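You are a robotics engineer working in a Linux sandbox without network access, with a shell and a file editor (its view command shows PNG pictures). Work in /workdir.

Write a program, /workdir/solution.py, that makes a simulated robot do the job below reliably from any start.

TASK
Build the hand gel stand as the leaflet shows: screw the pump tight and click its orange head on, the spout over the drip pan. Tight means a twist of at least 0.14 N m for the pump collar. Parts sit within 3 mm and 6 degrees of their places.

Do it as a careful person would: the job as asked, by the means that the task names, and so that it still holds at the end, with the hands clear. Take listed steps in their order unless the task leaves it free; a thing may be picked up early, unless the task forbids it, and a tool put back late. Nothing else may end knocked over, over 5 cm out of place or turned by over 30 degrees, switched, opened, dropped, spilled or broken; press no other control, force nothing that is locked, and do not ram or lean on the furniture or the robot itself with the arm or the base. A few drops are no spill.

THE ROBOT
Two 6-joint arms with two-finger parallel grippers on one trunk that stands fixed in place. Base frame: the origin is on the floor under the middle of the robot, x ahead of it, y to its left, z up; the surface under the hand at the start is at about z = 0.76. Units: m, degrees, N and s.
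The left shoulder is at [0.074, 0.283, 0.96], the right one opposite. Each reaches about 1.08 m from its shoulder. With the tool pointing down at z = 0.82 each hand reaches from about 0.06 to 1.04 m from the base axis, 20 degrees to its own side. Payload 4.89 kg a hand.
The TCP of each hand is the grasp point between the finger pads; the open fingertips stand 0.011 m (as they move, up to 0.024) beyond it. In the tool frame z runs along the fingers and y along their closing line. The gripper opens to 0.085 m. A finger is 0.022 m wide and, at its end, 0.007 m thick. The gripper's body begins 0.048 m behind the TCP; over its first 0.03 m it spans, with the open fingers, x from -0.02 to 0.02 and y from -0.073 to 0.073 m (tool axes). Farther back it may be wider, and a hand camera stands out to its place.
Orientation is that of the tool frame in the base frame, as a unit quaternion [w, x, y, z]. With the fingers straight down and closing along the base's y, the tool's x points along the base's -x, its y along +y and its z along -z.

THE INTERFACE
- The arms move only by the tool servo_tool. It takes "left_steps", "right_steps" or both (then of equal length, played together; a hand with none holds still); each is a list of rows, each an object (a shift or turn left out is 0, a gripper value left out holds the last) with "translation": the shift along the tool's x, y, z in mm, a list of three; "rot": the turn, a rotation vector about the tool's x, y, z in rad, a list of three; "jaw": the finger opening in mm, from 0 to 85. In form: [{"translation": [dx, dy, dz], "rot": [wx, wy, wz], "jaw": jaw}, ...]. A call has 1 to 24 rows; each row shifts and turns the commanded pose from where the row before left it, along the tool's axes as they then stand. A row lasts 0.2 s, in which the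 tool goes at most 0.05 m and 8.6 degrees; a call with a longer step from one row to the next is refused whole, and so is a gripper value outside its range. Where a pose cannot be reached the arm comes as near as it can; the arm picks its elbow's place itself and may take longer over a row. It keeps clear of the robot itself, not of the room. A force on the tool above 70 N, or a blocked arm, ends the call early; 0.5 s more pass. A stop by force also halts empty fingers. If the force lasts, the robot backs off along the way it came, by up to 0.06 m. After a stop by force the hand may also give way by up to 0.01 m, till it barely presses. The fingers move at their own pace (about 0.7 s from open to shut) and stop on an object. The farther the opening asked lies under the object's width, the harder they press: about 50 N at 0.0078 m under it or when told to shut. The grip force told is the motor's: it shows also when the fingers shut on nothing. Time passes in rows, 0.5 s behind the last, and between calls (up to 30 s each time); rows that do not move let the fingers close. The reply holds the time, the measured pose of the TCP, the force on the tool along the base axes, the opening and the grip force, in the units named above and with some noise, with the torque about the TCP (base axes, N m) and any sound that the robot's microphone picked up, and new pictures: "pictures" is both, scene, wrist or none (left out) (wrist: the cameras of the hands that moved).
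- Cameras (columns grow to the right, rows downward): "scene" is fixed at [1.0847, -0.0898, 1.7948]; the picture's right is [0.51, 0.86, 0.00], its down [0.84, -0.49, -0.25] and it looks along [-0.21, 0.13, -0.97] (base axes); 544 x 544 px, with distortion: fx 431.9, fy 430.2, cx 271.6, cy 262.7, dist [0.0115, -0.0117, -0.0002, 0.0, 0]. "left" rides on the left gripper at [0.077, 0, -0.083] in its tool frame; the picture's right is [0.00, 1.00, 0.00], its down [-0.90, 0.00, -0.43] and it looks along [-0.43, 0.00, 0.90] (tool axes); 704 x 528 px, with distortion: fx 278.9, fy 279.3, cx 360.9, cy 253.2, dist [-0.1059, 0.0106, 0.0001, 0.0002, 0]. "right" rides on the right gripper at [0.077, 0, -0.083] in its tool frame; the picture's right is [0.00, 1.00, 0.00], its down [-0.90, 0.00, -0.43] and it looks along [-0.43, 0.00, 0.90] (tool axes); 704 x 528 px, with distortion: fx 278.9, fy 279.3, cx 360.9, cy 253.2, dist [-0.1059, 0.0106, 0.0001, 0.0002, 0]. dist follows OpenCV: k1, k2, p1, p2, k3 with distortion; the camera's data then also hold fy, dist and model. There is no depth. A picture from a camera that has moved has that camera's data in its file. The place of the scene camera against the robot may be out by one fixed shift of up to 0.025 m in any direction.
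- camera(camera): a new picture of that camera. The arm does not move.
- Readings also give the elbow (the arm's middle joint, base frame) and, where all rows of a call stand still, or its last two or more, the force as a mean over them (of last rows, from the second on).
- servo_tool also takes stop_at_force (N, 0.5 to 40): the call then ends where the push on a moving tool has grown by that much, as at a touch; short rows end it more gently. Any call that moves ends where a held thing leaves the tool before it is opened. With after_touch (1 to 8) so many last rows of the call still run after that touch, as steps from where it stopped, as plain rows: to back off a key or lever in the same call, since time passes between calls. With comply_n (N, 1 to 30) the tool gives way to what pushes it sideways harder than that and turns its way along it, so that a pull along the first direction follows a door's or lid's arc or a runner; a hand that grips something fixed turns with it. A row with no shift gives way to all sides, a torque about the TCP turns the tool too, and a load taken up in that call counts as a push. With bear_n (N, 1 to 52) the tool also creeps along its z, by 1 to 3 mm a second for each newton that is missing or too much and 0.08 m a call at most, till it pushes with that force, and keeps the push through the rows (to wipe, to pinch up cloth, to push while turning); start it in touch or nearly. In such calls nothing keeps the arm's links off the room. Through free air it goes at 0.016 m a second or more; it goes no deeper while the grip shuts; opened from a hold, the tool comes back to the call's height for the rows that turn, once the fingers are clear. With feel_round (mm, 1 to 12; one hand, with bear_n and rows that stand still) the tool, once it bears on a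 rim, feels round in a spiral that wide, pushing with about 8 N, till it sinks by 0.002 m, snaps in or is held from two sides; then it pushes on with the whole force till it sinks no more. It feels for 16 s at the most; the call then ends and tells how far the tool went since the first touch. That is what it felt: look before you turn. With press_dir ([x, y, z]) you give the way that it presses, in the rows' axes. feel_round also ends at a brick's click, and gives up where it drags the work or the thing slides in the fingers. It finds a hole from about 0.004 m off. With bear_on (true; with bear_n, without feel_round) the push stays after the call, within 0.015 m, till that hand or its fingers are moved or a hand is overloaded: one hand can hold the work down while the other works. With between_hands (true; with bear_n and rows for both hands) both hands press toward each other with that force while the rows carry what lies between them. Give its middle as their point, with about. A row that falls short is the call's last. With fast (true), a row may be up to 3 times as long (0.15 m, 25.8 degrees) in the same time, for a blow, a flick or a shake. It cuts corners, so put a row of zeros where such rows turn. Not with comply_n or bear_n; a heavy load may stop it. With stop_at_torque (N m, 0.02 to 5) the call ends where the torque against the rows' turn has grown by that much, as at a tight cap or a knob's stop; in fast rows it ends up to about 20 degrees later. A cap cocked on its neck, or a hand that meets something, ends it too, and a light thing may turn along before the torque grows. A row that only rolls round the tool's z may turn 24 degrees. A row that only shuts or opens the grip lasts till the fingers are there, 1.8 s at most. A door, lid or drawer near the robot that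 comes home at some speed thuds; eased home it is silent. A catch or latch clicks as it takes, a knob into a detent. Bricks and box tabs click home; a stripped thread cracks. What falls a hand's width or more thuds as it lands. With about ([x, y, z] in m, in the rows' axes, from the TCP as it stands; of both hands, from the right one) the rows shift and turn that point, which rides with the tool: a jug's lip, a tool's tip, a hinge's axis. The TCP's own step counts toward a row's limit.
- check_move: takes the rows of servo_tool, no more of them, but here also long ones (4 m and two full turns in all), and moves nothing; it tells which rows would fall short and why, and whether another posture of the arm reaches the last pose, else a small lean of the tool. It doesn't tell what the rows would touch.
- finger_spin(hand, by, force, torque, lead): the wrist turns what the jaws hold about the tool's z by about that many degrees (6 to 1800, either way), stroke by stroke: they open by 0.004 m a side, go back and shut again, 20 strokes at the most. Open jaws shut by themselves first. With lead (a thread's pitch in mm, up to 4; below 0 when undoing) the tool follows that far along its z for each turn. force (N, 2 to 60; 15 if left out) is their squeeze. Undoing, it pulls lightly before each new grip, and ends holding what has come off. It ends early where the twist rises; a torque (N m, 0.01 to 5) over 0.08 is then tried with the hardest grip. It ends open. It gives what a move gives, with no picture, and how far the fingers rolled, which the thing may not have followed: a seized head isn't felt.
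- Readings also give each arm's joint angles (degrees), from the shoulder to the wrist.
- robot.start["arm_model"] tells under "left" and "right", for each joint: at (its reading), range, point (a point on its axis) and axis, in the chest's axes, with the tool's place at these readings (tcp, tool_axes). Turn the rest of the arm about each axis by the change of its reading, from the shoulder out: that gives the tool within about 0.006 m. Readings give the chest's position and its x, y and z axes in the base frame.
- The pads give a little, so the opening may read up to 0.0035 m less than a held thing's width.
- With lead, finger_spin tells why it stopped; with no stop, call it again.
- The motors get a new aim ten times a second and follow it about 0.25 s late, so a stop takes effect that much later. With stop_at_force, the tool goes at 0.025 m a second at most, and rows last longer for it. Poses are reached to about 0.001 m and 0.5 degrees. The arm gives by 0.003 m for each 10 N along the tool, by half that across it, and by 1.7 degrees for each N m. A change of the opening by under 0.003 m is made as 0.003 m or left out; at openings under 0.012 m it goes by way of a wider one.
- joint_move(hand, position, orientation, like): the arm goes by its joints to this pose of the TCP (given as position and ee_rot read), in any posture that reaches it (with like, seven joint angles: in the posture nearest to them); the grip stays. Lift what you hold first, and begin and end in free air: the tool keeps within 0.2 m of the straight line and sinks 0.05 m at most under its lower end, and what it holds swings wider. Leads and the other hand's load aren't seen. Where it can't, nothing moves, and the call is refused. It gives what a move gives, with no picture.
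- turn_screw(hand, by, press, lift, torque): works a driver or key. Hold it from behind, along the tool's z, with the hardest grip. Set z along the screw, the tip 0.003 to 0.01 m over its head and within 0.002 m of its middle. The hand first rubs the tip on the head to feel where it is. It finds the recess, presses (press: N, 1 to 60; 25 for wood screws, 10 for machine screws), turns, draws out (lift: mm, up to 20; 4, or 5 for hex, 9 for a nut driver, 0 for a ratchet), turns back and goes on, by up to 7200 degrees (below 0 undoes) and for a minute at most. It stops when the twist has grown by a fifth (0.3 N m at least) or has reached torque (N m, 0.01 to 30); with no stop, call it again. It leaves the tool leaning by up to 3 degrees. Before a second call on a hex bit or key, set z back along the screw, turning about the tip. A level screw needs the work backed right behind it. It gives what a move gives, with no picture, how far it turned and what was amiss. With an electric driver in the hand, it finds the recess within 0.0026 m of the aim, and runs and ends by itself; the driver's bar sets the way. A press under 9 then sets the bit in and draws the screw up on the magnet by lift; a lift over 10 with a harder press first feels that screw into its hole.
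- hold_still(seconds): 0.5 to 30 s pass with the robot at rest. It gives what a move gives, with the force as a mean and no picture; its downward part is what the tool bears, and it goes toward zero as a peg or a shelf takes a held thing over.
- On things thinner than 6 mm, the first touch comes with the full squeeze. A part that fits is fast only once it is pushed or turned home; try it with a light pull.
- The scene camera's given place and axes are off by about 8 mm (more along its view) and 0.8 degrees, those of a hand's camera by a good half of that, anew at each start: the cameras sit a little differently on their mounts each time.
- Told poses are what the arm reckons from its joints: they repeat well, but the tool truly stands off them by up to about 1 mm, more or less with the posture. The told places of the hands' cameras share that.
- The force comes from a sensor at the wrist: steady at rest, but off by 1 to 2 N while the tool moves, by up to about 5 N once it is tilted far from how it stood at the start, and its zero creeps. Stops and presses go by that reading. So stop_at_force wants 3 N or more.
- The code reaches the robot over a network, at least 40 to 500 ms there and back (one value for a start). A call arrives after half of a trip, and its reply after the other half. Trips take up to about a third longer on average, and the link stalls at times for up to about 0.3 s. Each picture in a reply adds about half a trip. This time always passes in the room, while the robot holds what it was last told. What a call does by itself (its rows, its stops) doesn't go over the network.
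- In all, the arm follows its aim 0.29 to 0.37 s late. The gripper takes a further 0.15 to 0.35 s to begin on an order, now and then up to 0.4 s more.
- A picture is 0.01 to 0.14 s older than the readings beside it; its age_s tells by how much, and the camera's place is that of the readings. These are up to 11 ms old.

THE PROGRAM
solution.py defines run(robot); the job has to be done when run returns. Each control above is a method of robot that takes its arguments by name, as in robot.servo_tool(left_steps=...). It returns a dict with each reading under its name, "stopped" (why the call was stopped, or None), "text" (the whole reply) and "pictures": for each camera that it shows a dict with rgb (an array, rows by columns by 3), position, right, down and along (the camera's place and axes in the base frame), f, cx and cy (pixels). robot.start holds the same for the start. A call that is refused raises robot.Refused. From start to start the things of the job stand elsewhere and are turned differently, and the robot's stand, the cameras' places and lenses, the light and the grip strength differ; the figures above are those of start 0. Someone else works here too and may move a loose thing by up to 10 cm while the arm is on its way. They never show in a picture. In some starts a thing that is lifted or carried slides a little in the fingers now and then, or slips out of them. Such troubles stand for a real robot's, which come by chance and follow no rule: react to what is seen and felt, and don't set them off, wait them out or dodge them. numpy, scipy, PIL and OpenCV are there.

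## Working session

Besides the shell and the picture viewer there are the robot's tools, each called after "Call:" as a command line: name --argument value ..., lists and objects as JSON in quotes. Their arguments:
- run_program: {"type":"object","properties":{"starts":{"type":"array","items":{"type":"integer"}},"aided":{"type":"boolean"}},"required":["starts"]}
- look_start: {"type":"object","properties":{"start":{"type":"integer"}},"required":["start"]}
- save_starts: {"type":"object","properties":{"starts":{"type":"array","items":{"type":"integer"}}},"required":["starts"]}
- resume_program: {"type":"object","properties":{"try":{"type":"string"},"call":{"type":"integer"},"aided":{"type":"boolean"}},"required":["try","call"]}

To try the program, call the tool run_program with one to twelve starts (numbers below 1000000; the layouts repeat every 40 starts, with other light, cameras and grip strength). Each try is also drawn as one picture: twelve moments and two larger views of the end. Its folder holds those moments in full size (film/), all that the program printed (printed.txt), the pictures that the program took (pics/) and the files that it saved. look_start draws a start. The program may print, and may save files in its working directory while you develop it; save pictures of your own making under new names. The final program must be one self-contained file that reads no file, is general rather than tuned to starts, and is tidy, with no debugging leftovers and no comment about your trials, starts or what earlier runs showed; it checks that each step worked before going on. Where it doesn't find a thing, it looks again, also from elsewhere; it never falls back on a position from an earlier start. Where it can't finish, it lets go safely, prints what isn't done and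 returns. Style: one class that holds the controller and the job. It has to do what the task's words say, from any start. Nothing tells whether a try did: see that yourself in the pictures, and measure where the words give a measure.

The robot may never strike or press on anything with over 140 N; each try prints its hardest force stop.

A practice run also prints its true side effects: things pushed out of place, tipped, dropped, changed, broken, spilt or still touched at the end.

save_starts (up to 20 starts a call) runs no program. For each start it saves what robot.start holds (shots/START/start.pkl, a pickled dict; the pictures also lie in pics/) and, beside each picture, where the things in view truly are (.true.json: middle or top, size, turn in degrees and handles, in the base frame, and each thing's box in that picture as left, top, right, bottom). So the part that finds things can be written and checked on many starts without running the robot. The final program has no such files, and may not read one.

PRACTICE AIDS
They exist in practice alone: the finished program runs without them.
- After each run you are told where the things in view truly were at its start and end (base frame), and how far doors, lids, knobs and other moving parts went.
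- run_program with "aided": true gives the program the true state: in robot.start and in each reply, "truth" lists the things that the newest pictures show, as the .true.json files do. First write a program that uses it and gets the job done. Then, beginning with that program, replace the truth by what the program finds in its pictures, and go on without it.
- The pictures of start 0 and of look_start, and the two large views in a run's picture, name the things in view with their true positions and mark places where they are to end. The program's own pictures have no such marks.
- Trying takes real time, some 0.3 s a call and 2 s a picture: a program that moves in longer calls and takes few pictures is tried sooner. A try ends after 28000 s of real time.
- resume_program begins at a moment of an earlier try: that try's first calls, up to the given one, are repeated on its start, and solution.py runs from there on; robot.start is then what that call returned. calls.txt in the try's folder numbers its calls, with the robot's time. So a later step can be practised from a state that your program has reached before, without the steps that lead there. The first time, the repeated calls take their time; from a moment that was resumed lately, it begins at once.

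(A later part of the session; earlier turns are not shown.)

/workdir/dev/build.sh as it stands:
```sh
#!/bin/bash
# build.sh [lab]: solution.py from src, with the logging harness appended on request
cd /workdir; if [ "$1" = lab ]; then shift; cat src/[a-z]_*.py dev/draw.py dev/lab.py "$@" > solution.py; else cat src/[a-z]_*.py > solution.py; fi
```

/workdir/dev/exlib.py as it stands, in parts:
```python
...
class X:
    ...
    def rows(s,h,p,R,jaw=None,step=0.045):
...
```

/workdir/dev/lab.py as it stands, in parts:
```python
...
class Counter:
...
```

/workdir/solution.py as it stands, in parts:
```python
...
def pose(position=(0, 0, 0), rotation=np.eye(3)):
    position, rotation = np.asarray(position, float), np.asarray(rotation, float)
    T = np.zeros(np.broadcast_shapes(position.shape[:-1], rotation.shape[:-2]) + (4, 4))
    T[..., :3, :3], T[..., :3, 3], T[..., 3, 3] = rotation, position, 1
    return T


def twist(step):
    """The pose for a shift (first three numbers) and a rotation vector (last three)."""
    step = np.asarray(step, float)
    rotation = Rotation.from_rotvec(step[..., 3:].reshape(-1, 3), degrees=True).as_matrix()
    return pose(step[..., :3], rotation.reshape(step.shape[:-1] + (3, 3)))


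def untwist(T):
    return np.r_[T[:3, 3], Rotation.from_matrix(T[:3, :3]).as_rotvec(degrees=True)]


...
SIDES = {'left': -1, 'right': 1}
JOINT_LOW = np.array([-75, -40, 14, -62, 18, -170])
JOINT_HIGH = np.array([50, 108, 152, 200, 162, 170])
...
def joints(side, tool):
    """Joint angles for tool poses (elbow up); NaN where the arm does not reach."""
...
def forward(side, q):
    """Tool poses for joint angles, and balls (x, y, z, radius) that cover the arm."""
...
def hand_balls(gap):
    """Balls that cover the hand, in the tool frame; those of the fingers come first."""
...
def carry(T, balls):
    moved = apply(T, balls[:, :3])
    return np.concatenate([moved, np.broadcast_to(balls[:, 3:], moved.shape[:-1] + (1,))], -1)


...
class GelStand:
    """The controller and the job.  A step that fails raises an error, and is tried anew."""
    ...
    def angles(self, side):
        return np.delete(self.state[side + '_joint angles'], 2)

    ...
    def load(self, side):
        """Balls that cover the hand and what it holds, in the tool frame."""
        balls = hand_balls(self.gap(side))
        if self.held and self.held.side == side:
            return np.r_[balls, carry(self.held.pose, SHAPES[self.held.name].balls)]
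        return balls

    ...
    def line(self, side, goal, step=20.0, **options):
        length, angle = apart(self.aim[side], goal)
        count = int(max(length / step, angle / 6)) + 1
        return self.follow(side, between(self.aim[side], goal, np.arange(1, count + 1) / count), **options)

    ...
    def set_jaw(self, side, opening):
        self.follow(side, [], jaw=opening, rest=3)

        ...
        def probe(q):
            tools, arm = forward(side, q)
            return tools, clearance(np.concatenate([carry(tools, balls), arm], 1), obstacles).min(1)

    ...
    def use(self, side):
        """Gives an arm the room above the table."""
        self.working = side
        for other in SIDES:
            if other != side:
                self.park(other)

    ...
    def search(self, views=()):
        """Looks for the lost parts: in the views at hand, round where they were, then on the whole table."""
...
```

```bash
cd /workdir; cat src/a_model.py
```

```text
"""Builds the hand gel stand: finds the parts with the cameras, fits them in the leaflet's order, screws the pump
tight and clicks its head on.  Lengths are in mm, angles in degrees, poses are 4 x 4 matrices in the base frame."""
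import collections
import contextlib
import itertools
from types import SimpleNamespace

import cv2
import numpy as np
from numpy.linalg import inv, norm
from scipy.ndimage import gaussian_filter1d, map_coordinates
from scipy.sparse.csgraph import dijkstra
from scipy.spatial.transform import Rotation

# ---------------------------------------------------------------------------------------------------- geometry
X, Y, Z = np.eye(3)


def pose(position=(0, 0, 0), rotation=np.eye(3)):
    position, rotation = np.asarray(position, float), np.asarray(rotation, float)
    T = np.zeros(np.broadcast_shapes(position.shape[:-1], rotation.shape[:-2]) + (4, 4))
    T[..., :3, :3], T[..., :3, 3], T[..., 3, 3] = rotation, position, 1
    return T


def twist(step):
    """The pose for a shift (first three numbers) and a rotation vector (last three)."""
    step = np.asarray(step, float)
    rotation = Rotation.from_rotvec(step[..., 3:].reshape(-1, 3), degrees=True).as_matrix()
    return pose(step[..., :3], rotation.reshape(step.shape[:-1] + (3, 3)))


def untwist(T):
    return np.r_[T[:3, 3], Rotation.from_matrix(T[:3, :3]).as_rotvec(degrees=True)]


def turn(axis, angle):
    return twist(np.multiply.outer(angle, np.r_[0, 0, 0, axis]))


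def apply(T, points):
    points = np.asarray(points, float)
    if points.ndim == 1:
        return T[..., :3, :3] @ points + T[..., :3, 3]
    return points @ T[..., :3, :3].swapaxes(-1, -2) + T[..., None, :3, 3]


def unit(vector):
    vector = np.asarray(vector, float)
    return vector / np.maximum(norm(vector, axis=-1, keepdims=True), 1e-9)


def angle_between(a, b):
    return np.degrees(np.arccos(np.clip((unit(a) * unit(b)).sum(-1), -1, 1)))


def align(way, goal):
    """The smallest turn that brings one direction onto another."""
    axis = np.cross(way, goal)
    return turn(unit(axis) if norm(axis) > 1e-6 else X, angle_between(way, goal))


def apart(A, B):
    """Distance and angle between two poses."""
    step = untwist(inv(A) @ B)
    return norm(step[:3]), norm(step[3:])


def between(A, B, shares):
    step = untwist(inv(A) @ B)
    return A @ twist(np.multiply.outer(shares, step))


def lattice(*axes):
    return np.array(list(itertools.product(*map(np.atleast_1d, axes))), float).reshape(-1, len(axes))


# ------------------------------------------------------------------------------------------------------ shapes
NAVY, ORANGE, WHITE, GREEN, LABEL, GREY, PLAIN, HOLE = range(8)
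TABLE = 760.0
BOARD = 10.5


def block(x, y, z, colour, kind='box'):
    """One piece of a shape.  A span is (from, to), or a half width."""
    spans = [(-s, s) if np.isscalar(s) else sorted(s) for s in (x, y, z)]
    return SimpleNamespace(spans=spans, colour=colour, kind=kind)


def disc(radius, z, colour, x=0, y=0):
    return block((x - radius, x + radius), (y - radius, y + radius), z, colour, 'round')


def inside(shape, points):
    q = (points[:, None] - shape.centre) / shape.half
    within = (abs(q) < 1).all(2) & (~shape.round | (q[..., 0] ** 2 + q[..., 1] ** 2 < 1))
    return within[:, shape.solid].any(1) & ~within[:, shape.colour == HOLE].any(1)


def distance(shape, points):
    """Distance of points from the shape, whose small holes count as filled."""
    nearest = np.full(len(points), np.inf)
    for k in np.flatnonzero(shape.solid | ((shape.colour == HOLE) & (shape.half[:, 0] > 20))):
        x, y, z = abs(points - shape.centre[k]).T
        a, b, c = shape.half[k]
        x, y = (np.hypot(x, y) - a, np.full_like(y, -1e3)) if shape.round[k] else (x - a, y - b)
        if shape.solid[k]:
            outer = np.sqrt(np.maximum(x, 0) ** 2 + np.maximum(y, 0) ** 2 + np.maximum(z - c, 0) ** 2)
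            nearest = np.minimum(nearest, outer + np.minimum(np.maximum(np.maximum(x, y), z - c), 0))
        else:
            nearest = np.maximum(nearest, np.minimum(-np.maximum(x, y), points[:, 2] - shape.centre[k, 2] + c))
    return nearest


def hidden(shape, eye, points):
    """Which points the shape hides from the eye (all in the shape's frame)."""
    length = norm(points - eye, axis=1)
    half = shape.half + np.where(shape.colour == HOLE, 0.1, -0.1)[:, None]
    start = (eye - shape.centre) / half
    way = ((points - eye) / length[:, None] + 1e-12)[:, None] / half
    low, high = (-1 - start) / way, (1 - start) / way
    enter, leave = np.minimum(low, high).max(2), np.maximum(low, high).min(2)
    a = way[..., 0] ** 2 + way[..., 1] ** 2
    b = way[..., 0] * start[:, 0] + way[..., 1] * start[:, 1]
    root = np.sqrt(np.maximum(b * b - a * (start[:, 0] ** 2 + start[:, 1] ** 2 - 1), 0))
    enter = np.maximum(np.where(shape.round, np.maximum(enter, (-b - root) / a), enter), 0)
    leave = np.minimum(np.where(shape.round, np.minimum(leave, (root - b) / a), leave), length[:, None] - 0.6)
    hit = leave[:, shape.solid] > enter[:, shape.solid] + 1e-3
    for k in np.flatnonzero(shape.colour == HOLE):
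        hit &= (enter[:, [k]] > enter[:, shape.solid]) | (leave[:, [k]] < leave[:, shape.solid])
    return hit.any(1)


def make_shape(pieces, spacing=2.0):
    """A solid made of boxes and upright cylinders, with points along its edges and on its surface."""
    spans = np.array([p.spans for p in pieces], float)
    shape = SimpleNamespace(centre=spans.mean(2), half=np.ptp(spans, axis=2) / 2,
                            colour=np.array([p.colour for p in pieces]),
                            round=np.array([p.kind == 'round' for p in pieces]),
                            paint=np.array([p.kind == 'paint' for p in pieces]))
    shape.solid = (shape.colour != HOLE) & ~shape.paint
    shape.tint = LABEL if LABEL in shape.colour else shape.colour[0]
    shape.low, shape.high = spans[shape.solid, :, 0].min(0), spans[shape.solid, :, 1].max(0)
    shape.middle, shape.radius = (shape.low + shape.high) / 2, norm(shape.high - shape.low) / 2
    edges, skin = [], []
    for k, (centre, half) in enumerate(zip(shape.centre, shape.half)):
        fine = [np.linspace(-1, 1, int(2 * h / spacing) + 2)[1:-1] for h in half]
        coarse = [np.linspace(-1, 1, 2 * int(h / spacing + 1) + 1)[1::2] for h in half]
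        if shape.round[k]:
            a = np.linspace(0, 2 * np.pi, max(8, int(2 * np.pi * half[0] / spacing)), endpoint=False)
            rim = np.c_[np.cos(a), np.sin(a), 0 * a]
            lines = [(rim + side * Z, np.cross(Z, rim), rim) for side in (-1, 1)]
            faces = [(rim[::2] + z * Z, rim[::2]) for z in coarse[2]]
            lid = lattice(coarse[0], coarse[1], 0)
            faces += [(lid[norm(lid, axis=1) < 1] + side * Z, side * Z) for side in (-1, 1)]
        else:
            lines = [(np.roll(lattice(fine[i], (-1, 1), (-1, 1)), i, 1), np.roll(X, i), np.roll(Y, i))
                     for i in range(3)]
            faces = [(np.roll(lattice(side, coarse[i - 2], coarse[i - 1]), i, 1), side * np.roll(X, i))
                     for i in range(3) for side in (-1, 1)]
        for spot, along, across in lines:
            spot = centre + spot * half
            filled = sum(inside(shape, spot + 0.1 * (i * across + j * np.cross(along, across))).astype(int)
                         for i in (-1, 1) for j in (-1, 1))
            keep = (filled % 2 == 1) | (shape.paint[k] & (filled == 2))
            edges.append(np.c_[spot, along + 0 * spot][keep])
        for spot, normal in faces if shape.solid[k] else ():
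            spot = centre + spot * half
            keep = inside(shape, spot - 0.1 * normal) & ~inside(shape, spot + 0.1 * normal)
            skin.append(np.c_[spot, normal + 0 * spot, np.full(len(spot), shape.colour[k])][keep])
    shape.edge, shape.edge_way = np.hsplit(np.concatenate(edges), 2)
    skin = np.concatenate(skin)
    shape.skin, shape.normal, shape.skin_colour = skin[:, :3], skin[:, 3:6], skin[:, 6].astype(int)
    for k in np.flatnonzero(shape.paint):
        shape.skin_colour[(abs(shape.skin - shape.centre[k]) < shape.half[k] + 0.01).all(1)] = shape.colour[k]
    shape.balls = np.c_[shape.skin[::6], np.full(len(shape.skin[::6]), 3.0)]
    return shape


# The parts stand as they do when built in: z is up and x points from the post to the drip pan.
SHAPES = {
    'foot': make_shape([block((-26, 160), 67.9, (2, 24), GREY), block(10.5, 10.5, (5, 24), HOLE),
                        block((88.7, 147.3), 53.2, (17, 24), HOLE)], 3),
    'pan': make_shape([block(27.9, 51.9, (0, 3.4), GREY)]
                      + [block((25.2 * s, 27.9 * s), 51.9, (3.4, 20.3), GREY) for s in (-1, 1)]
                      + [block(25.2, (49.2 * s, 51.9 * s), (3.4, 20.3), GREY) for s in (-1, 1)]),
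    'grid': make_shape([block(24, 47.9, (10, 13), NAVY), block(2, 15.5, (13, 28.6), NAVY)]
                       + [block(22, (43.6 * s, 46.1 * s), (0, 10), NAVY) for s in (-1, 1)]
                       + [block((6 * s, 19 * s), (y - 2, y + 2), (10, 13), HOLE)
                          for s in (-1, 1) for y in range(-40, 41, 8)]),
    'post': make_shape([block(9.6, 9.6, (0, 190), GREY)]),
    'cradle': make_shape([block((-14.8, 29), 14.8, (0, 29.5), NAVY), block((28.2, 83.8), 27.9, (0, 29.5), NAVY),
                          block(10.5, 10.5, (0, 29.5), HOLE), block((31, 81), 25, (0, 29.5), HOLE)]),
    'sleeve': make_shape([block(13.7, 13.7, (0, 55.9), ORANGE), block(10.5, 10.5, (0, 55.9), HOLE)]),
    'bottle': make_shape([block(24, 19.3, (3, 83.2), WHITE), block(19.3, 24, (3, 83.2), WHITE)]
                         + [disc(4.7, (3, 83.2), WHITE, x, y) for x in (-19.3, 19.3) for y in (-19.3, 19.3)]
                         + [block(19.3, 19.3, (0, 3), WHITE), disc(13, (3, 100.6), WHITE),
                            disc(13.5, (100.6, 110.1), WHITE), disc(9.8, (20, 110.1), HOLE),
                            block(19.2, 24, (32.3, 77.2), LABEL, 'paint'),
                            block(24, 19.2, (32.3, 77.2), LABEL, 'paint')]),
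    'ring': make_shape([block(14.8, 14.8, (0, 19.6), NAVY), block((14.8, 40), 12, (0, 5.7), NAVY),
                        disc(24, (0, 5.7), NAVY, 56), block(10.5, 10.5, (0, 19.6), HOLE),
                        disc(14.3, (0, 5.7), HOLE, 56)]),
    'pump': make_shape([disc(16.9, (0, 18.9), WHITE), disc(7.8, (18.9, 23.3), WHITE), disc(5, (23.3, 40.5), WHITE),
                        disc(2.5, (-79.4, 0), WHITE)]),
    'head': make_shape([disc(13, (0, 11.7), ORANGE), disc(14.2, (11.7, 18.4), ORANGE),
                        block((10, 49.5), 4.6, (12.4, 17.5), ORANGE), block((43.5, 49.5), 3.5, (7.2, 12.4), ORANGE)]),
    'sign': make_shape([block(14.8, 14.8, (0, 25.6), NAVY), block(2.5, 54.7, (25.6, 88.9), NAVY),
                        block(2.5, 54.7, (25.6, 41.2), WHITE, 'paint')]),
    # The board carries the post's holder and two wooden blocks.
    'board': make_shape([block(154.5, 339.5, (0, BOARD), GREEN), block((-117, -73), (-172, -128), (BOARD, 40.3), PLAIN),
                         block((-115, -75), (130, 170), (BOARD, 96.5), PLAIN),
                         block((-104, -86), (256, 274), (BOARD, 24), PLAIN)], 5),
    'leaflet': make_shape([block(1, 210, (0, 297), WHITE)], 6),
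    # Room to keep out of.  Beyond the board's ends stand a scale and a spray bottle, and packs of wipes and a tub.
    'beside': make_shape([block((-115, 55), (370, 590), (0, 18), PLAIN), block((-118, 58), (367, 593), (0, 21), PLAIN),
                          block((-500, -250), (630, 900), (0, 290), PLAIN), block(250, (620, 900), (0, 50), PLAIN),
                          block((-110, 400), (-740, -420), (0, 60), PLAIN),
                          block((-220, 400), (-740, -465), (0, 155), PLAIN),
                          block(600, (-1300, -740), (0, 330), PLAIN)], 200),
    'easel': make_shape([block((-back, 2), 214, (-5, top), PLAIN)
                         for back, top in ((175, 115), (115, 195), (55, 265), (10, 302))], 50),
    'unseen room': make_shape([block((330, 1500), 1500, (-500, 0), PLAIN)], 400),
    'hand room': make_shape([block((-80, 110), 90, (-330, 30), PLAIN)], 50),
}


def symmetries(count, over=None):
    """Turns that leave a part as it was: so many about its z and, with a height, also end over end."""
    turns = list(turn(Z, np.arange(count) * 360 / count))
    return np.array(turns + ([T @ pose(over * Z) @ turn(X, 180) for T in turns] if over else []))


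def part(seat, gates, same, rests, grips, carrying=(), push=4):
    """seat: its place in the foot's frame.  gates: what it slips into or over on its way down, and how far above the
    seat.  same: its symmetries.  rests: which of its directions can point up as it lies about.  grips: closing axis,
    width and points to pinch.  carrying: more grips, which only serve to put it elsewhere.  push: the force, in N,
    with which it may be pushed through a gate."""
    return SimpleNamespace(seat=pose(seat), gates=gates, rise=gates[0][1], same=same, rests=unit(rests), push=push,
                           grips=[(*grip, True) for grip in grips] + [(*grip, False) for grip in carrying])


def radial(width, spots, angles):
    """Grips on something round and upright, with the closing axis turned from y by each of the angles."""
    return [(turn(Z, angle)[:3, 1], width, spots) for angle in angles]


# In the leaflet's order.
PARTS = {
    'pan': part((118, 0, 17.7), [('foot', 7)], symmetries(2), [Z, -Z, X, Y],
                [(X, 55.8, lattice(0, (-30, 0, 30), (12, 16))), (X, 2.7, lattice(26.5, (-24, 24), 14)),
                 (Y, 2.7, lattice((-13, -5, 5, 13), 50.5, 14))], [(Z, 20.3, lattice(0, (-45, 45), 10.2))]),
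    'grid': part((118, 0, 21.5), [('pan', 17), ('pan', 7)], symmetries(2), [Z, (0.58, 0, -0.82), (0.98, 0, 0.2)],
                 [(X, 4, lattice(0, (-6, 0, 6), 22.5)), (Y, 31, lattice(0, 0, 23))],
                 [(X, 48, lattice(0, (-30, 0, 30), 11.5))]),
    'post': part((0, 0, 5), [('foot', 19)], symmetries(4, 190), [Z, X],
                 [(X, 19.8, lattice(0, 0, (95, 130, 155, 172)))]),
    'cradle': part((0, 0, 24.4), [('post', 171), ('foot', 0)], symmetries(1, 29.5), [Z, (0.29, 0.96, 0)],
                   [(Y, 29.6, lattice((-6, 4, 14), 0, (15, 22))), (Y, 55.8, lattice((42, 56, 70), 0, (13, 20))),
                    (X, 2.8, lattice(82.4, (-8, 0, 8), (17, 25)))]),
    'sleeve': part((0, 0, 54.2), [('post', 141), ('foot', 0)], symmetries(4, 55.9), [Z, X],
                   [(X, 27.4, lattice(0, (-8, 0, 8), (20, 32, 44)))], [(Z, 55.9, lattice(0, 0, 28))]),
    'bottle': part((56, 0, 24), [('cradle', 29)], symmetries(4), [Z, X],
                   [(X, 48, lattice(0, (-10, 0, 10), (45, 58, 72)))] + radial(27, lattice(0, 0, 97), (0, 30, 60)),
                   push=13),
    'ring': part((0, 0, 110.8), [('post', 85), ('bottle', 23)], symmetries(1),
                 [Z, (-0.21, 0, -0.98), (0.13, 0.99, 0), (0.13, -0.99, 0)],
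                 [(Y, 29.6, lattice((-7, 0, 7), 0, (11, 15))), (X, 29.6, lattice(0, (-5, 5), 15))]
                 + radial(48, lattice(56, 0, 7), (-30, 0, 30))),
    'pump': part((56, 0, 125), [('bottle', 90), ('bottle', 9)], symmetries(24), [X],
                 [(X, 33.8, lattice(0, (-4, 0, 4), (7, 10.5, 14)))],
                 [(X, 10, lattice(0, 0, 37)), (X, 5, lattice(0, 0, (-20, -40)))]),
    'head': part((56, 0, 150), [('pump', 10)], symmetries(1), [Z, -Z, (-0.2, 0.97, 0.1), (-0.2, -0.97, 0.1)],
                 radial(28.4, lattice(0, 0, (10, 14)), (-20, 0, 20)),  # at wider angles a pad pushes the spout aside
                 radial(28.4, lattice(0, 0, (10, 14)), (-40, 40))
                 + [(Y, 9.2, lattice(32, 0, 15)), (X, 63.7, lattice(17.6, 0, (11, 15)))]),
    'sign': part((0, 0, 173.6), [('post', 22)], symmetries(2), [Z, (0.98, 0, -0.19), (0, 0.54, 0.84)],
                 [(X, 5, lattice(0, (-40, 0, 40), (60, 78))), (Y, 29.6, lattice((-8, 0, 8), 0, (6, 12, 18))),
                  (X, 29.6, lattice(0, (-6, 0, 6), (12, 18)))]),
}
PLAINEST_FIRST = ('cradle', 'sign', 'bottle', 'grid', 'ring', 'pan', 'pump', 'sleeve', 'head', 'post')
ALL_ROUND = unit([way for way in lattice(*[range(-2, 3)] * 3) if abs(way).max() == 2 and way.sum() % 2 == 0])
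HOLDER = pose((-95, -150, 11))
COLLAR = 33.8
PITCH = 3.0
THREAD = 6.0
```

```bash
cd /workdir; cat > tmp/t30.py <<'E'
exec(open('/workdir/solution.py').read())
np.set_printoptions(precision=1,suppress=True,linewidth=200)
T=pose((691.9,-90.6,1087.2),Rotation.from_quat([-0.188,0.782,0.164,0.572]).as_matrix())
JOINT_HIGH[:]=(75,108,152,250,179,179)
q0=joints('left',T); print(q0)
for n,s,b in (('x',(20,0,0,0,0,0),1),('-x',(-20,0,0,0,0,0),0),('y',(0,20,0,0,0,0),0),('-y',(0,-20,0,0,0,0),1),('z',(0,0,20,0,0,0),0),('-z',(0,0,-20,0,0,0),1),('rx',(0,0,0,5.7,0,0),0),('-rx',(0,0,0,-5.7,0,0),1),('ry',(0,0,0,0,5.7,0),0),('-ry',(0,0,0,0,-5.7,0),0),('rz',(0,0,0,0,0,5.7),0),('-rz',(0,0,0,0,0,-5.7),1)):
    q=joints('left',T@twist(s)); tool,arm=forward('left',q)
    hb=carry(tool,hand_balls(33.6))
    d=norm(hb[:,None,:3]-arm[None,:,:3],axis=2)-hb[:,None,3]-arm[None,:,3]
    d=d[:,:29]; i,j=np.unravel_index(d.argmin(),d.shape)
    print(n,'BLOCK' if b else '     ',q-q0,'%.1f'%d.min(),hand_balls(33.6)[i],j)
E
python tmp/t30.py; grep -l "did not get through" runs/04[2-9]*/printed.txt runs/04[2-9]*/log.txt 2>/dev/null; grep -h "did not get through" runs/04[2-9]*/log.txt | cut -c1-250
```

```text
[ 45.2  47.1  66.4 154.2 157.3  44.6]
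x BLOCK [0.4 0.8 1.4 1.4 0.3 0.8] 11.7 [ 11.  45. -90.  12.] 28
-x       [-0.4 -0.7 -1.5 -1.5 -0.3 -0.8] 12.5 [ 11.  45. -90.  12.] 28
y       [-0.4 -2.5  4.7  3.  -0.3 -0.8] 12.5 [ 11.  45. -90.  12.] 28
-y BLOCK [ 0.4  2.7 -5.1 -3.1  0.3  0.8] 11.7 [ 11.  45. -90.  12.] 28
z       [-1.4  1.2 -0.8  2.9 -0.9 -2.7] 13.5 [ 11.  45. -90.  12.] 28
-z BLOCK [ 1.4 -1.1  0.6 -3.2  0.9  2.9] 10.8 [ 11.  45. -90.  12.] 28
rx       [-0.6 -0.9  3.5 12.2 -4.8 -8.9] 19.0 [ 11.  45. -90.  12.] 28
-rx BLOCK [  0.4   0.6  -3.9 -16.7   3.8  12.7] 7.6 [ 11.  45. -90.  12.] 28
ry       [ -0.6  -2.8  -0.3 -11.   -4.6   7.1] 18.0 [ 11.  45. -90.  12.] 28
-ry       [  0.4   4.1  -1.8  14.1   3.9 -10.9] 11.8 [ 11.  45. -90.  12.] 28
rz       [ 0.   0.   0.   0.   0.  -5.7] 13.1 [ 11.  45. -90.  12.] 28
-rz BLOCK [0.  0.  0.  0.  0.  5.7] 11.8 [ 11.  45. -90.  12.] 28
runs/044_start6/printed.txt
runs/045_start102/printed.txt
runs/045_start107/printed.txt
runs/049_start102/printed.txt
runs/049_start109/printed.txt
runs/044_start6/log.txt
runs/049_start102/log.txt
[353 899] TROUBLE the right arm did not get through: None ['install', 'check', 'check', 'inspect', 'photograph', 'travel']
[357 932] TROUBLE the left arm did not get through: None ['install', 'insert', 'line_up', 'photograph', 'travel']
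```

```bash
cd /workdir
cat > dev/x9.py <<'E'

def self_gap(side,q,gap):
    tool,arm=forward(side,q); hb=carry(tool,hand_balls(gap)); arm=arm[...,:29,:]
    return (norm(hb[...,:,None,:3]-arm[...,None,:,:3],axis=-1)-hb[...,:,None,3]-arm[...,None,:,3]).min((-1,-2))
def run(robot):
    import pickle,re
    s=GelStand(robot); out=[]; rng=np.random.default_rng(int(robot.start['left_position'][0]*1e4))
    for side in SIDES: s.line(side,pose(80*Z)@s.aim[side])
    for side in SIDES:
        s.use(side)
        for gap in (85,20):
            s.set_jaw(side,gap); s.set_jaw(side,gap); q0=s.angles(side); n=0
            while n<110:
                q=rng.uniform(JOINT_LOW,JOINT_HIGH); T=forward(side,q)[0]
                if not(350<T[0,3]<1100 and 800<T[2,3]<1350 and abs(T[1,3])<500 and T[2,2]<.3): continue
                if n%3 and self_gap(side,q,gap)>15: continue
                n+=1
                qs=q0+(q-q0)*(np.linspace(0,1,25)**.5)[:,None]; Ts=forward(side,qs)[0]; Ts[0]=s.tool(side)
                st=[untwist(inv(a)@b) for a,b in zip(Ts,Ts[1:])]
                try: t=robot.check_move(**{side+'_steps':[{'translation':v[:3].tolist(),'rot':np.radians(v[3:]).tolist()} for v in st]})['text']
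                except robot.Refused as e: t='REFUSED '+str(e)
                out.append((side,gap,qs,t))
            pickle.dump(out,open('probe.pkl','wb'))
E
cat src/[a-z]_*.py dev/x9.py > solution.py
```

```text
(no output)
```

Call:
run_program --starts '[0,3]' --aided true

```text
start 0: the program ran to its end; ended at 208 s after 452 calls; force stops 0; side effects: none; picture: runs/051_start0/film.png
truly, at the start (base frame, m): drip pan middle [0.968, -0.139, 0.777], turned -96.0 degrees; drip grid middle [0.802, -0.284, 0.78], turned -129.0 degrees; square post middle [0.695, -0.08, 0.866], turned 90.0 degrees; bottle cradle middle [0.852, -0.089, 0.786], turned -122.0 degrees; spacer sleeve middle [0.597, -0.189, 0.774], turned -108.0 degrees; empty refill bottle middle [0.802, 0.277, 0.826], turned -63.0 degrees; neck ring middle [0.866, 0.396, 0.781], turned 100.0 degrees; hand gel sign middle [0.642, 0.334, 0.816], turned -113.0 degrees; pump collar middle [0.63, 0.186, 0.777], turned -42.0 degrees; pump head middle [0.989, 0.151, 0.769], turned -119.0 degrees; kitchen scale middle [0.76, 0.55, 0.769], turned 90.0 degrees; gel stand leaflet middle [0.461, 0.124, 0.893], turned 91.0 degrees; green parts board middle [0.79, 0.07, 0.808], turned 90.0 degrees; kitchen scale tare button middle [0.846, 0.605, 0.779], slid to -0.0 (shut 0.0, open 0.002); wet wipe pack middle [0.808, -0.515, 0.876], turned 93.0 degrees; gel stand foot middle [0.807, 0.07, 0.783], turned 90.0 degrees
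truly, at the end (base frame, m): drip pan middle [0.968, -0.139, 0.777], turned -96.0 degrees; drip grid middle [0.802, -0.284, 0.78], turned -129.0 degrees; square post middle [0.695, -0.08, 0.866], turned 90.0 degrees; bottle cradle middle [0.852, -0.089, 0.786], turned -122.0 degrees; spacer sleeve middle [0.597, -0.189, 0.774], turned -108.0 degrees; empty refill bottle middle [0.802, 0.277, 0.826], turned -63.0 degrees; neck ring middle [0.866, 0.396, 0.781], turned 100.0 degrees; hand gel sign middle [0.642, 0.334, 0.816], turned -113.0 degrees; pump collar middle [0.63, 0.186, 0.777], turned -42.0 degrees; pump head middle [0.989, 0.151, 0.769], turned -119.0 degrees; spray bottle middle [0.42, 0.79, 0.895], turned -70.0 degrees
truly, parts that move: kitchen scale tare button slides from 0 (shut) to 2 (open) mm: -0 at the start, -0 to -0 on the way, -0 at the end

start 3: the program ran to its end; ended at 81 s after 452 calls; force stops 0; side effects: none; picture: runs/051_start3/film.png
truly, at the start (base frame, m): drip pan middle [0.637, 0.259, 0.781], turned -173.0 degrees; drip grid middle [0.816, 0.358, 0.78], turned -104.0 degrees; square post middle [0.855, 0.18, 0.866], turned -90.0 degrees; bottle cradle middle [0.588, 0.116, 0.783], turned -158.0 degrees; spacer sleeve middle [0.822, 0.256, 0.799], turned 82.0 degrees; empty refill bottle middle [0.759, -0.169, 0.826], turned -175.0 degrees; neck ring middle [0.634, -0.222, 0.781], turned -78.0 degrees; hand gel sign middle [0.896, -0.223, 0.816], turned -87.0 degrees; pump collar middle [0.863, -0.088, 0.788], turned -25.0 degrees; pump head middle [0.722, 0.152, 0.78], turned -158.0 degrees; wet wipe pack middle [0.652, 0.559, 0.836], turned -7.0 degrees; gel stand foot middle [0.743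, 0.03, 0.783], turned -90.0 degrees; wet wipe pack middle [0.484, 0.538, 0.785], turned -40.0 degrees; green parts board middle [0.76, 0.03, 0.808], turned -90.0 degrees; travel wipe sachet middle [0.503, 0.588, 0.815], turned -78.0 degrees; wet wipe pack middle [0.758, 0.512, 0.785], turned -4.0 degrees
truly, at the end (base frame, m): drip pan middle [0.637, 0.259, 0.781], turned -173.0 degrees; drip grid middle [0.816, 0.358, 0.78], turned -104.0 degrees; square post middle [0.855, 0.18, 0.866], turned -90.0 degrees; bottle cradle middle [0.588, 0.116, 0.783], turned -158.0 degrees; spacer sleeve middle [0.822, 0.256, 0.799], turned 82.0 degrees; empty refill bottle middle [0.759, -0.169, 0.826], turned -175.0 degrees; neck ring middle [0.634, -0.222, 0.781], turned -78.0 degrees; hand gel sign middle [0.896, -0.223, 0.816], turned -87.0 degrees; pump collar middle [0.863, -0.088, 0.788], turned -25.0 degrees; pump head middle [0.722, 0.152, 0.78], turned -158.0 degrees; travel wipe sachet middle [0.503, 0.588, 0.815], turned -78.0 degrees; wet wipe pack middle [0.484, 0.538, 0.785], turned -40.0 degrees; wet wipe pack middle [0.652, 0.559, 0.836], turned -7.0 degrees
```

```bash
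cd /workdir; dev/build.sh; cat > tmp/t31.py <<'E'
exec(open('/workdir/solution.py').read()); exec(open('/workdir/dev/x9.py').read())
import pickle,re
np.set_printoptions(precision=0,suppress=True,linewidth=200)
D=pickle.load(open('runs/051_start0/probe.pkl','rb'))+pickle.load(open('runs/051_start3/probe.pkl','rb'))
print(len(D)); C=collections.Counter(); rows=[]; okmin=[]
for side,gap,qs,t in D:
    g=self_gap(side,qs,gap); m=re.search(r'\(row (\d+): ([^;)]*)',t)
    C[m.group(2) if m else t[:60]]+=1
    if m:
        k=int(m.group(1)); rows.append((g[k],g[k-1],side,gap,qs[k],m.group(2),forward(side,qs[k])[0][:3,3]))
    else: okmin.append(g.min())
print(C); print(np.sort(okmin)[:60])
rows.sort(key=lambda r:-r[0])
for r in rows[:60]: print('%.0f %.0f'%r[:2],*r[2:])
print(np.histogram([r[0] for r in rows],np.arange(-30,80,5)))
E
python tmp/t31.py
```

```text
880
Counter({'every row is in reach': 654, "the arm would meet the robot's body": 226})
[-60. -56. -45. -44. -41. -40. -40. -40. -40. -39. -38. -38. -38. -38. -37. -37. -37. -37. -37. -36. -35. -35. -35. -35. -35. -35. -35. -35. -34. -34. -34. -34. -33. -33. -33. -32. -32. -32. -32.
 -31. -31. -31. -31. -31. -31. -31. -31. -30. -30. -29. -29. -29. -28. -28. -28. -28. -27. -27. -26. -25.]
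50 59 left 20 [-48.  85. 133.   9.  50.  33.] the arm would meet the robot's body [398. 363. 898.]
46 54 left 85 [-40.  71. 141. -23.  34. 134.] the arm would meet the robot's body [464. 324. 926.]
36 35 left 20 [-15.  78. 137.  -6.  51. -72.] the arm would meet the robot's body [366. 206. 936.]
33 36 left 85 [-41.  95. 132.  -7.  64.  77.] the arm would meet the robot's body [409. 407. 863.]
23 29 left 85 [ -24.   69.  145.  -35.   26. -145.] the arm would meet the robot's body [424. 199. 918.]
21 28 right 85 [-43.  57. 146. -45.  62. 152.] the arm would meet the robot's body [ 496. -488. 1006.]
18 21 right 85 [  21.   26.   84.  142.  146. -132.] the arm would meet the robot's body [ 746. -228. 1145.]
17 20 right 85 [  23.   13.   88.  124.  147. -126.] the arm would meet the robot's body [ 659. -237. 1224.]
17 20 right 85 [  -2.    8.  104.  136.  146. -117.] the arm would meet the robot's body [ 627. -503. 1161.]
17 20 left 85 [ 29.  32.  72. 142. 147.  50.] the arm would meet the robot's body [ 760.  105. 1185.]
17 19 left 85 [ 39.  61.  58. 149. 147.  48.] the arm would meet the robot's body [777. -75. 918.]
17 19 left 85 [  37.  -18.  112.  126.  147. -113.] the arm would meet the robot's body [ 431.  222. 1274.]
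17 21 left 85 [ 17.   3. 121. 163. 150. -94.] the arm would meet the robot's body [ 561.  348. 1128.]
16 19 left 85 [ 23.  48.  85. 135. 147.  63.] the arm would meet the robot's body [735. 206. 845.]
16 20 left 85 [  22.   34.   88.  134.  147. -114.] the arm would meet the robot's body [ 730.  222. 1001.]
16 17 right 85 [ 18.  46.  59. 171. 151.  90.] the arm would meet the robot's body [ 876. -242. 1200.]
16 19 right 85 [  21.   15.  127.  142.  147. -107.] the arm would meet the robot's body [ 507. -323.  931.]
16 18 left 85 [ 12.  66.  50. 172. 149.  79.] the arm would meet the robot's body [957. 301. 974.]
16 18 left 85 [  2.   3. 101. 149. 150.  84.] the arm would meet the robot's body [ 623.  474. 1269.]
16 18 left 85 [  10.   -1.  139.  126.  147. -119.] the arm would meet the robot's body [391. 433. 942.]
16 18 left 85 [ 37.  35.  99. 119. 149.  34.] the arm would meet the robot's body [575. 126. 892.]
16 19 left 85 [  27.   22.   99.  143.  147. -134.] the arm would meet the robot's body [ 659.  198. 1067.]
16 18 left 85 [  22.   25.   76.  151.  147. -116.] the arm would meet the robot's body [ 761.  205. 1266.]
16 18 right 85 [ 41.  67.  25. 118. 148.  38.] the arm would meet the robot's body [ 808.  136. 1041.]
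16 18 left 85 [  15.   17.   87.  115.  148. -121.] the arm would meet the robot's body [ 685.  324. 1170.]
15 18 right 85 [  11.   57.   37.  168.  148. -140.] the arm would meet the robot's body [ 958. -320. 1221.]
15 18 right 85 [  2.  25. 137. 123. 148.  59.] the arm would meet the robot's body [ 361. -479.  812.]
15 17 left 85 [   6.   32.  108.  108.  148. -139.] the arm would meet the robot's body [557. 443. 857.]
15 17 right 85 [  9.   4. 127. 112. 148.  71.] the arm would meet the robot's body [ 448. -432.  973.]
15 18 left 85 [  33.   42.   49.  118.  148. -133.] the arm would meet the robot's body [ 790.   31. 1188.]
15 18 right 85 [ 14.  39.  54. 115. 152.  29.] the arm would meet the robot's body [ 850. -308. 1202.]
15 19 right 85 [-70.  15. 148.  53.  48. 101.] the arm would meet the robot's body [ 348. -343.  962.]
15 20 left 85 [ 30.  31. 101. 175. 151. -95.] the arm would meet the robot's body [ 675.  158. 1040.]
15 22 right 20 [-28.  67. 147. -48.  55. 104.] the arm would meet the robot's body [ 501. -343.  925.]
15 17 right 85 [ 29.  18.  62.  77. 157.  25.] the arm would meet the robot's body [ 637. -204. 1331.]
15 17 left 85 [ 10.  -8. 121. 144. 149.  37.] the arm would meet the robot's body [ 518.  409. 1167.]
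14 18 right 85 [ 26.  35.  81. 130. 153. -89.] the arm would meet the robot's body [ 740. -173. 1058.]
14 18 right 85 [ 18.  65.  27. 190. 153. -90.] the arm would meet the robot's body [ 914. -226. 1245.]
14 17 right 85 [ 18. -16. 138. 120. 148.  49.] the arm would meet the robot's body [ 377. -395. 1027.]
14 17 left 85 [  39.   56.   39.   98.  149. -102.] the arm would meet the robot's body [ 770.  -51. 1036.]
14 16 right 85 [  29.   84.   34.  174.  148. -116.] the arm would meet the robot's body [906. -29. 825.]
14 16 right 85 [ 24. -14. 125. 141. 150.  35.] the arm would meet the robot's body [ 466. -320. 1169.]
14 16 left 85 [ 30.   1. 113. 165. 148.  65.] the arm would meet the robot's body [ 554.  220. 1215.]
14 16 right 85 [  2.  26.  64.  90. 149.  40.] the arm would meet the robot's body [ 741. -471. 1220.]
13 16 right 85 [ 34.  50.  55. 178. 149.  70.] the arm would meet the robot's body [ 812.   -9. 1192.]
13 16 right 85 [ 26.  50.  55.  96. 149.  71.] the arm would meet the robot's body [ 796. -138.  988.]
13 15 left 85 [ 44. -17. 144. 155. 152.  32.] the arm would meet the robot's body [ 354.  249. 1080.]
13 15 left 85 [ 28.  -9. 109. 102. 149.  53.] the arm would meet the robot's body [ 470.  290. 1189.]
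13 16 left 20 [  26.   58.   27.   16.  145. -117.] the arm would meet the robot's body [ 679.  192. 1080.]
13 14 left 85 [  16.  -23.  112.   77.  150. -141.] the arm would meet the robot's body [ 370.  412. 1220.]
12 16 right 85 [ 35.  34.  69.  94. 152. -96.] the arm would meet the robot's body [ 676.  -80. 1092.]
12 13 right 20 [  25.   46.   89.   20.  154. -104.] the arm would meet the robot's body [ 498. -305.  932.]
12 14 right 85 [ 19.  72.  53. 183. 150.  43.] the arm would meet the robot's body [ 918. -201.  895.]
11 14 right 85 [  11.   21.  135.  192.  150. -105.] the arm would meet the robot's body [ 530. -406.  964.]
11 14 left 20 [   7.    7.   89.   16.  148. -106.] the arm would meet the robot's body [ 399.  451. 1217.]
11 13 right 85 [ 41.  20.  58.  74. 151.  75.] the arm would meet the robot's body [ 582.  -72. 1313.]
11 13 right 20 [ 26.   5. 124. 144. 160.  66.] the arm would meet the robot's body [ 514. -298. 1077.]
10 12 left 20 [  2.  21.  90.  20. 156. 100.] the arm would meet the robot's body [ 482.  489. 1121.]
10 12 left 85 [ 45.  44.  64.  64. 152.  60.] the arm would meet the robot's body [586.  10. 989.]
9 9 left 20 [ 16.  69. 130.  -6. 105.   1.] the arm would meet the robot's body [307. 276. 998.]
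(array([ 5,  8, 23, 35, 17, 12, 12, 26, 28, 25,  2,  0,  1,  1,  0,  2,  0,  0,  0,  0,  0]), array([-30, -25, -20, -15, -10,  -5,   0,   5,  10,  15,  20,  25,  30,  35,  40,  45,  50,  55,  60,  65,  70,  75]))
```

```bash
cd /workdir; cat > tmp/t32.py <<'E'
exec(open('/workdir/solution.py').read())
import pickle,re
np.set_printoptions(precision=0,suppress=True,linewidth=200)
D=pickle.load(open('runs/051_start0/probe.pkl','rb'))+pickle.load(open('runs/051_start3/probe.pkl','rb'))
def parts(side,q,gap):
    tool,arm=forward(side,q); B=hand_balls(gap); hb=carry(tool,B)
    d=norm(hb[...,:,None,:3]-arm[...,None,:,:3],axis=-1)-hb[...,:,None,3]-arm[...,None,:,3]
    cam=B[:,0]>50; wr=B[:,3]==44; gr=~cam&~wr
    return np.stack([d[:,m][:,:,a].min((1,2)) for m in (gr,cam,wr) for a in (slice(0,15),slice(15,29))]+[arm[:,28:,0].min(1)],1)
ok=[];bad=[]
for side,gap,qs,t in D:
    g=np.c_[parts(side,qs,gap),qs,0*qs[:,0]+gap]; m=re.search(r'\(row (\d+): ([^;)]*)',t)
    k=int(m.group(1)) if m else 99
    ok+=list(g[1:k]); 
    if m: bad.append(g[k])
ok=np.array(ok);bad=np.array(bad); np.savez('tmp/self.npz',ok=ok,bad=bad)
print('grip-upper grip-fore cam-upper cam-fore wrist-upper wrist-fore wristx')
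print('ok min',ok.min(0)); print('ok 1%',np.percentile(ok,1,axis=0))
print(bad[np.argsort(-bad[:,1])][:70])
E
python tmp/t32.py
```

```text
grip-upper grip-fore cam-upper cam-fore wrist-upper wrist-fore wristx
ok min [  -8.  -15.   -7.  -61.   -1.  -15.   77.  -74.  -38.   14.  -59.   18. -170.   20.]
ok 1% [  27.    0.   94.  -34.   72.   15.  168.  -52.  -28.   25.  -10.   30. -142.   20.]
[[  67.  194.   61.  136.    4.   48.  227.  -26.   39.  149.  -31.   27.  -80.   85.]
 [  99.  182.   31.  165.   23.   46.  210.  -24.   69.  145.  -35.   26. -145.   85.]
 [  15.  174.  107.  215.   35.   58.  118.  -70.   15.  148.   53.   48.  101.   85.]
 [  36.  164.   36.   88.   49.   59.  192.  -15.   78.  137.   -6.   51.  -72.   20.]
 [  78.  160.    5.  168.   63.   57.  187.  -46.   74.  137.   -3.   43. -138.   20.]
 [  50.  156.  133.  173.   70.   59.  167.  -48.   85.  133.    9.   50.   33.   20.]
 [  58.  152.   85.  211.   46.   53.  193.  -40.   71.  141.  -23.   34.  134.   85.]
 [  -9.  137.   39.   55.   26.   62.  193.  -11.   73.  137.   -4.   65.  -60.   20.]
 [  45.  134.   77.  198.    1.   48.  212.  -11.   61.  149.  -37.   40.  114.   85.]
 [  60.  129.   -6.  110.   51.   59.  194.  -31.   85.  136.  -10.   54. -117.   85.]
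 [ -11.  127.   96.   67.   75.   65.  320.  -10.   54.  124.   17.   77.  -23.   85.]
 [ -11.  111.  103.  129.   69.   66.  308.  -32.   60.  126.   22.   79.   29.   20.]
 [  63.  104.   93.  175.   15.   46.  203.  -28.   67.  147.  -48.   55.  104.   20.]
 [ -19.  102.   88.   37.   67.   68.  321.    7.   37.  124.    9.   86.  -69.   85.]
 [  33.  100.  109.  172.   48.   62.  147.  -41.   95.  132.   -7.   64.   77.   85.]
 [ -16.   95.   81.  182.   45.   64.  219.  -39.   80.  130.   10.   73.  111.   85.]
 [  50.   91.   37.  142.   21.   50.  197.  -43.   57.  146.  -45.   62.  152.   85.]
 [ -16.   84.   91.  170.   73.   68.  273.  -27.   73.  124.   19.   86.  113.   20.]
 [ -12.   82.   69.  169.   21.   63.  210.  -22.   75.  138.   -8.   69.   95.   85.]
 [ -18.   78.   99.  133.   64.   68.  358.  -35.   27.  125.   11.   85.   57.   20.]
 [  -2.   77.  108.   -2.   69.   59.  333.  -19.   57.  122.   -7.   90.  -54.   20.]
 [  76.   76.    9.   51.   16.   48.  217.  -10.   71.  146.  -49.   75. -151.   20.]
 [  -7.   69.   99.   59.   79.   68.  374.  -15.   43.  121.    9.   90.  -93.   85.]
 [ -22.   67.   87.  124.   59.   68.  231.  -19.   78.  127.   16.   90.   53.   85.]
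 [ -12.   65.  107.   40.   69.   67.  300.   -0.   57.  123.    6.   94.   -6.   20.]
 [ -14.   65.   96.   96.   72.   67.  337.   -8.   48.  124.   16.   95.   34.   20.]
 [  -5.   57.  103.   24.   69.   60.  313.   -4.   56.  122.    1.   95.  -82.   20.]
 [  -1.   56.  108.   -9.   66.   48.  218.   24.   55.  125.  -21.   87.  -58.   20.]
 [  -6.   55.   90.   43.   74.   66.  366.   -5.   31.  121.   -2.   90.  -99.   20.]
 [ -11.   38.   91.   87.   73.   66.  376.  -10.   24.  124.   12.  101.   42.   85.]
 [ -13.   34.   86.   79.   68.   63.  331.  -14.   48.  125.   12.  104.   39.   85.]
 [   8.   31.  103.  -30.   77.   19.  203.   15.   80.  125.  -29.   97.  -98.   20.]
 [   9.   18.   98.   20.   46.   35.  180.   16.   69.  130.   -6.  105.    1.   20.]
 [ 377.   18.  407.   69.  305.   29.  513.   21.   26.   84.  142.  146. -132.   85.]
 [ 372.   17.  415.   63.  326.   28.  429.   23.   13.   88.  124.  147. -126.   85.]
 [ 376.   17.  400.   56.  313.   28.  467.   -2.    8.  104.  136.  146. -117.   85.]
 [ 376.   17.  399.   58.  305.   28.  507.   29.   32.   72.  142.  147.   50.   85.]
 [ 375.   17.  399.   57.  296.   28.  517.   39.   61.   58.  149.  147.   48.   85.]
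 [ 374.   17.  404.   52.  323.   28.  171.   37.  -18.  112.  126.  147. -113.   85.]
 [ 365.   17.  330.   32.  275.   25.  338.   17.    3.  121.  163.  150.  -94.   85.]
 [ 376.   16.  407.   69.  314.   28.  541.   23.   48.   85.  135.  147.   63.   85.]
 [ 375.   16.  399.   53.  315.   28.  519.   22.   34.   88.  134.  147. -114.   85.]
 [ 341.   16.  407.   80.  263.   24.  664.   18.   46.   59.  171.  151.   90.   85.]
 [ 328.   16.  377.   46.  306.   27.  322.   21.   15.  127.  142.  147. -107.   85.]
 [ 349.   16.  406.   78.  261.   26.  746.   12.   66.   50.  172.  149.   79.   85.]
 [ 372.   16.  420.   79.  297.   25.  444.    2.    3.  101.  149.  150.   84.   85.]
 [ 245.   16.  319.   57.  251.   28.  269.   10.   -1.  139.  126.  147. -119.   85.]
 [ 374.   16.  360.   40.  330.   26.  385.   37.   35.   99.  119.  149.   34.   85.]
 [ 375.   16.  405.   70.  303.   28.  425.   27.   22.   99.  143.  147. -134.   85.]
 [ 374.   16.  377.   54.  293.   28.  519.   22.   25.   76.  151.  147. -116.   85.]
 [ 373.   16.  365.   45.  331.   27.  550.   41.   67.   25.  118.  148.   38.   85.]
 [ 367.   16.  414.   58.  333.   27.  493.   15.   17.   87.  115.  148. -121.   85.]
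 [ 362.   15.  373.   74.  267.   27.  764.   11.   57.   37.  168.  148. -140.   85.]
 [ 261.   15.  223.   63.  261.   27.  339.    2.   25.  137.  123.  148.   59.   85.]
 [ 369.   15.  429.   73.  338.   27.  504.    6.   32.  108.  108.  148. -139.   85.]
 [ 294.   15.  281.   74.  308.   27.  346.    9.    4.  127.  112.  148.   71.   85.]
 [ 370.   15.  423.   69.  331.   27.  541.   33.   42.   49.  118.  148. -133.   85.]
 [ 373.   15.  348.   29.  334.   23.  650.   14.   39.   54.  115.  152.   29.   85.]
 [ 366.   15.  310.   33.  255.   24.  424.   30.   31.  101.  175.  151.  -95.   85.]
 [ 368.   15.  296.   16.  341.   19.  430.   29.   18.   62.   77.  157.   25.   85.]
 [ 366.   15.  341.   43.  303.   26.  316.   10.   -8.  121.  144.  149.   37.   85.]
 [ 370.   14.  365.   27.  320.   22.  515.   26.   35.   81.  130.  153.  -89.   85.]
 [ 350.   14.  281.   27.  231.   22.  740.   18.   65.   27.  190.  153.  -90.   85.]
 [ 260.   14.  201.   54.  251.   27.  206.   18.  -16.  138.  120.  148.   49.   85.]
 [ 351.   14.  399.   41.  342.   26.  543.   39.   56.   39.   98.  149. -102.   85.]
 [ 362.   14.  334.   54.  257.   27.  654.   29.   84.   34.  174.  148. -116.   85.]
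 [ 350.   14.  313.   39.  307.   25.  231.   24.  -14.  125.  141.  150.   35.   85.]
 [ 364.   14.  405.   68.  272.   26.  300.   30.    1.  113.  165.  148.   65.   85.]
 [ 359.   14.  327.   46.  344.   26.  613.    2.   26.   64.   90.  149.   40.   85.]
 [ 342.   13.  396.   71.  250.   26.  569.   34.   50.   55.  178.  149.   70.   85.]]
```

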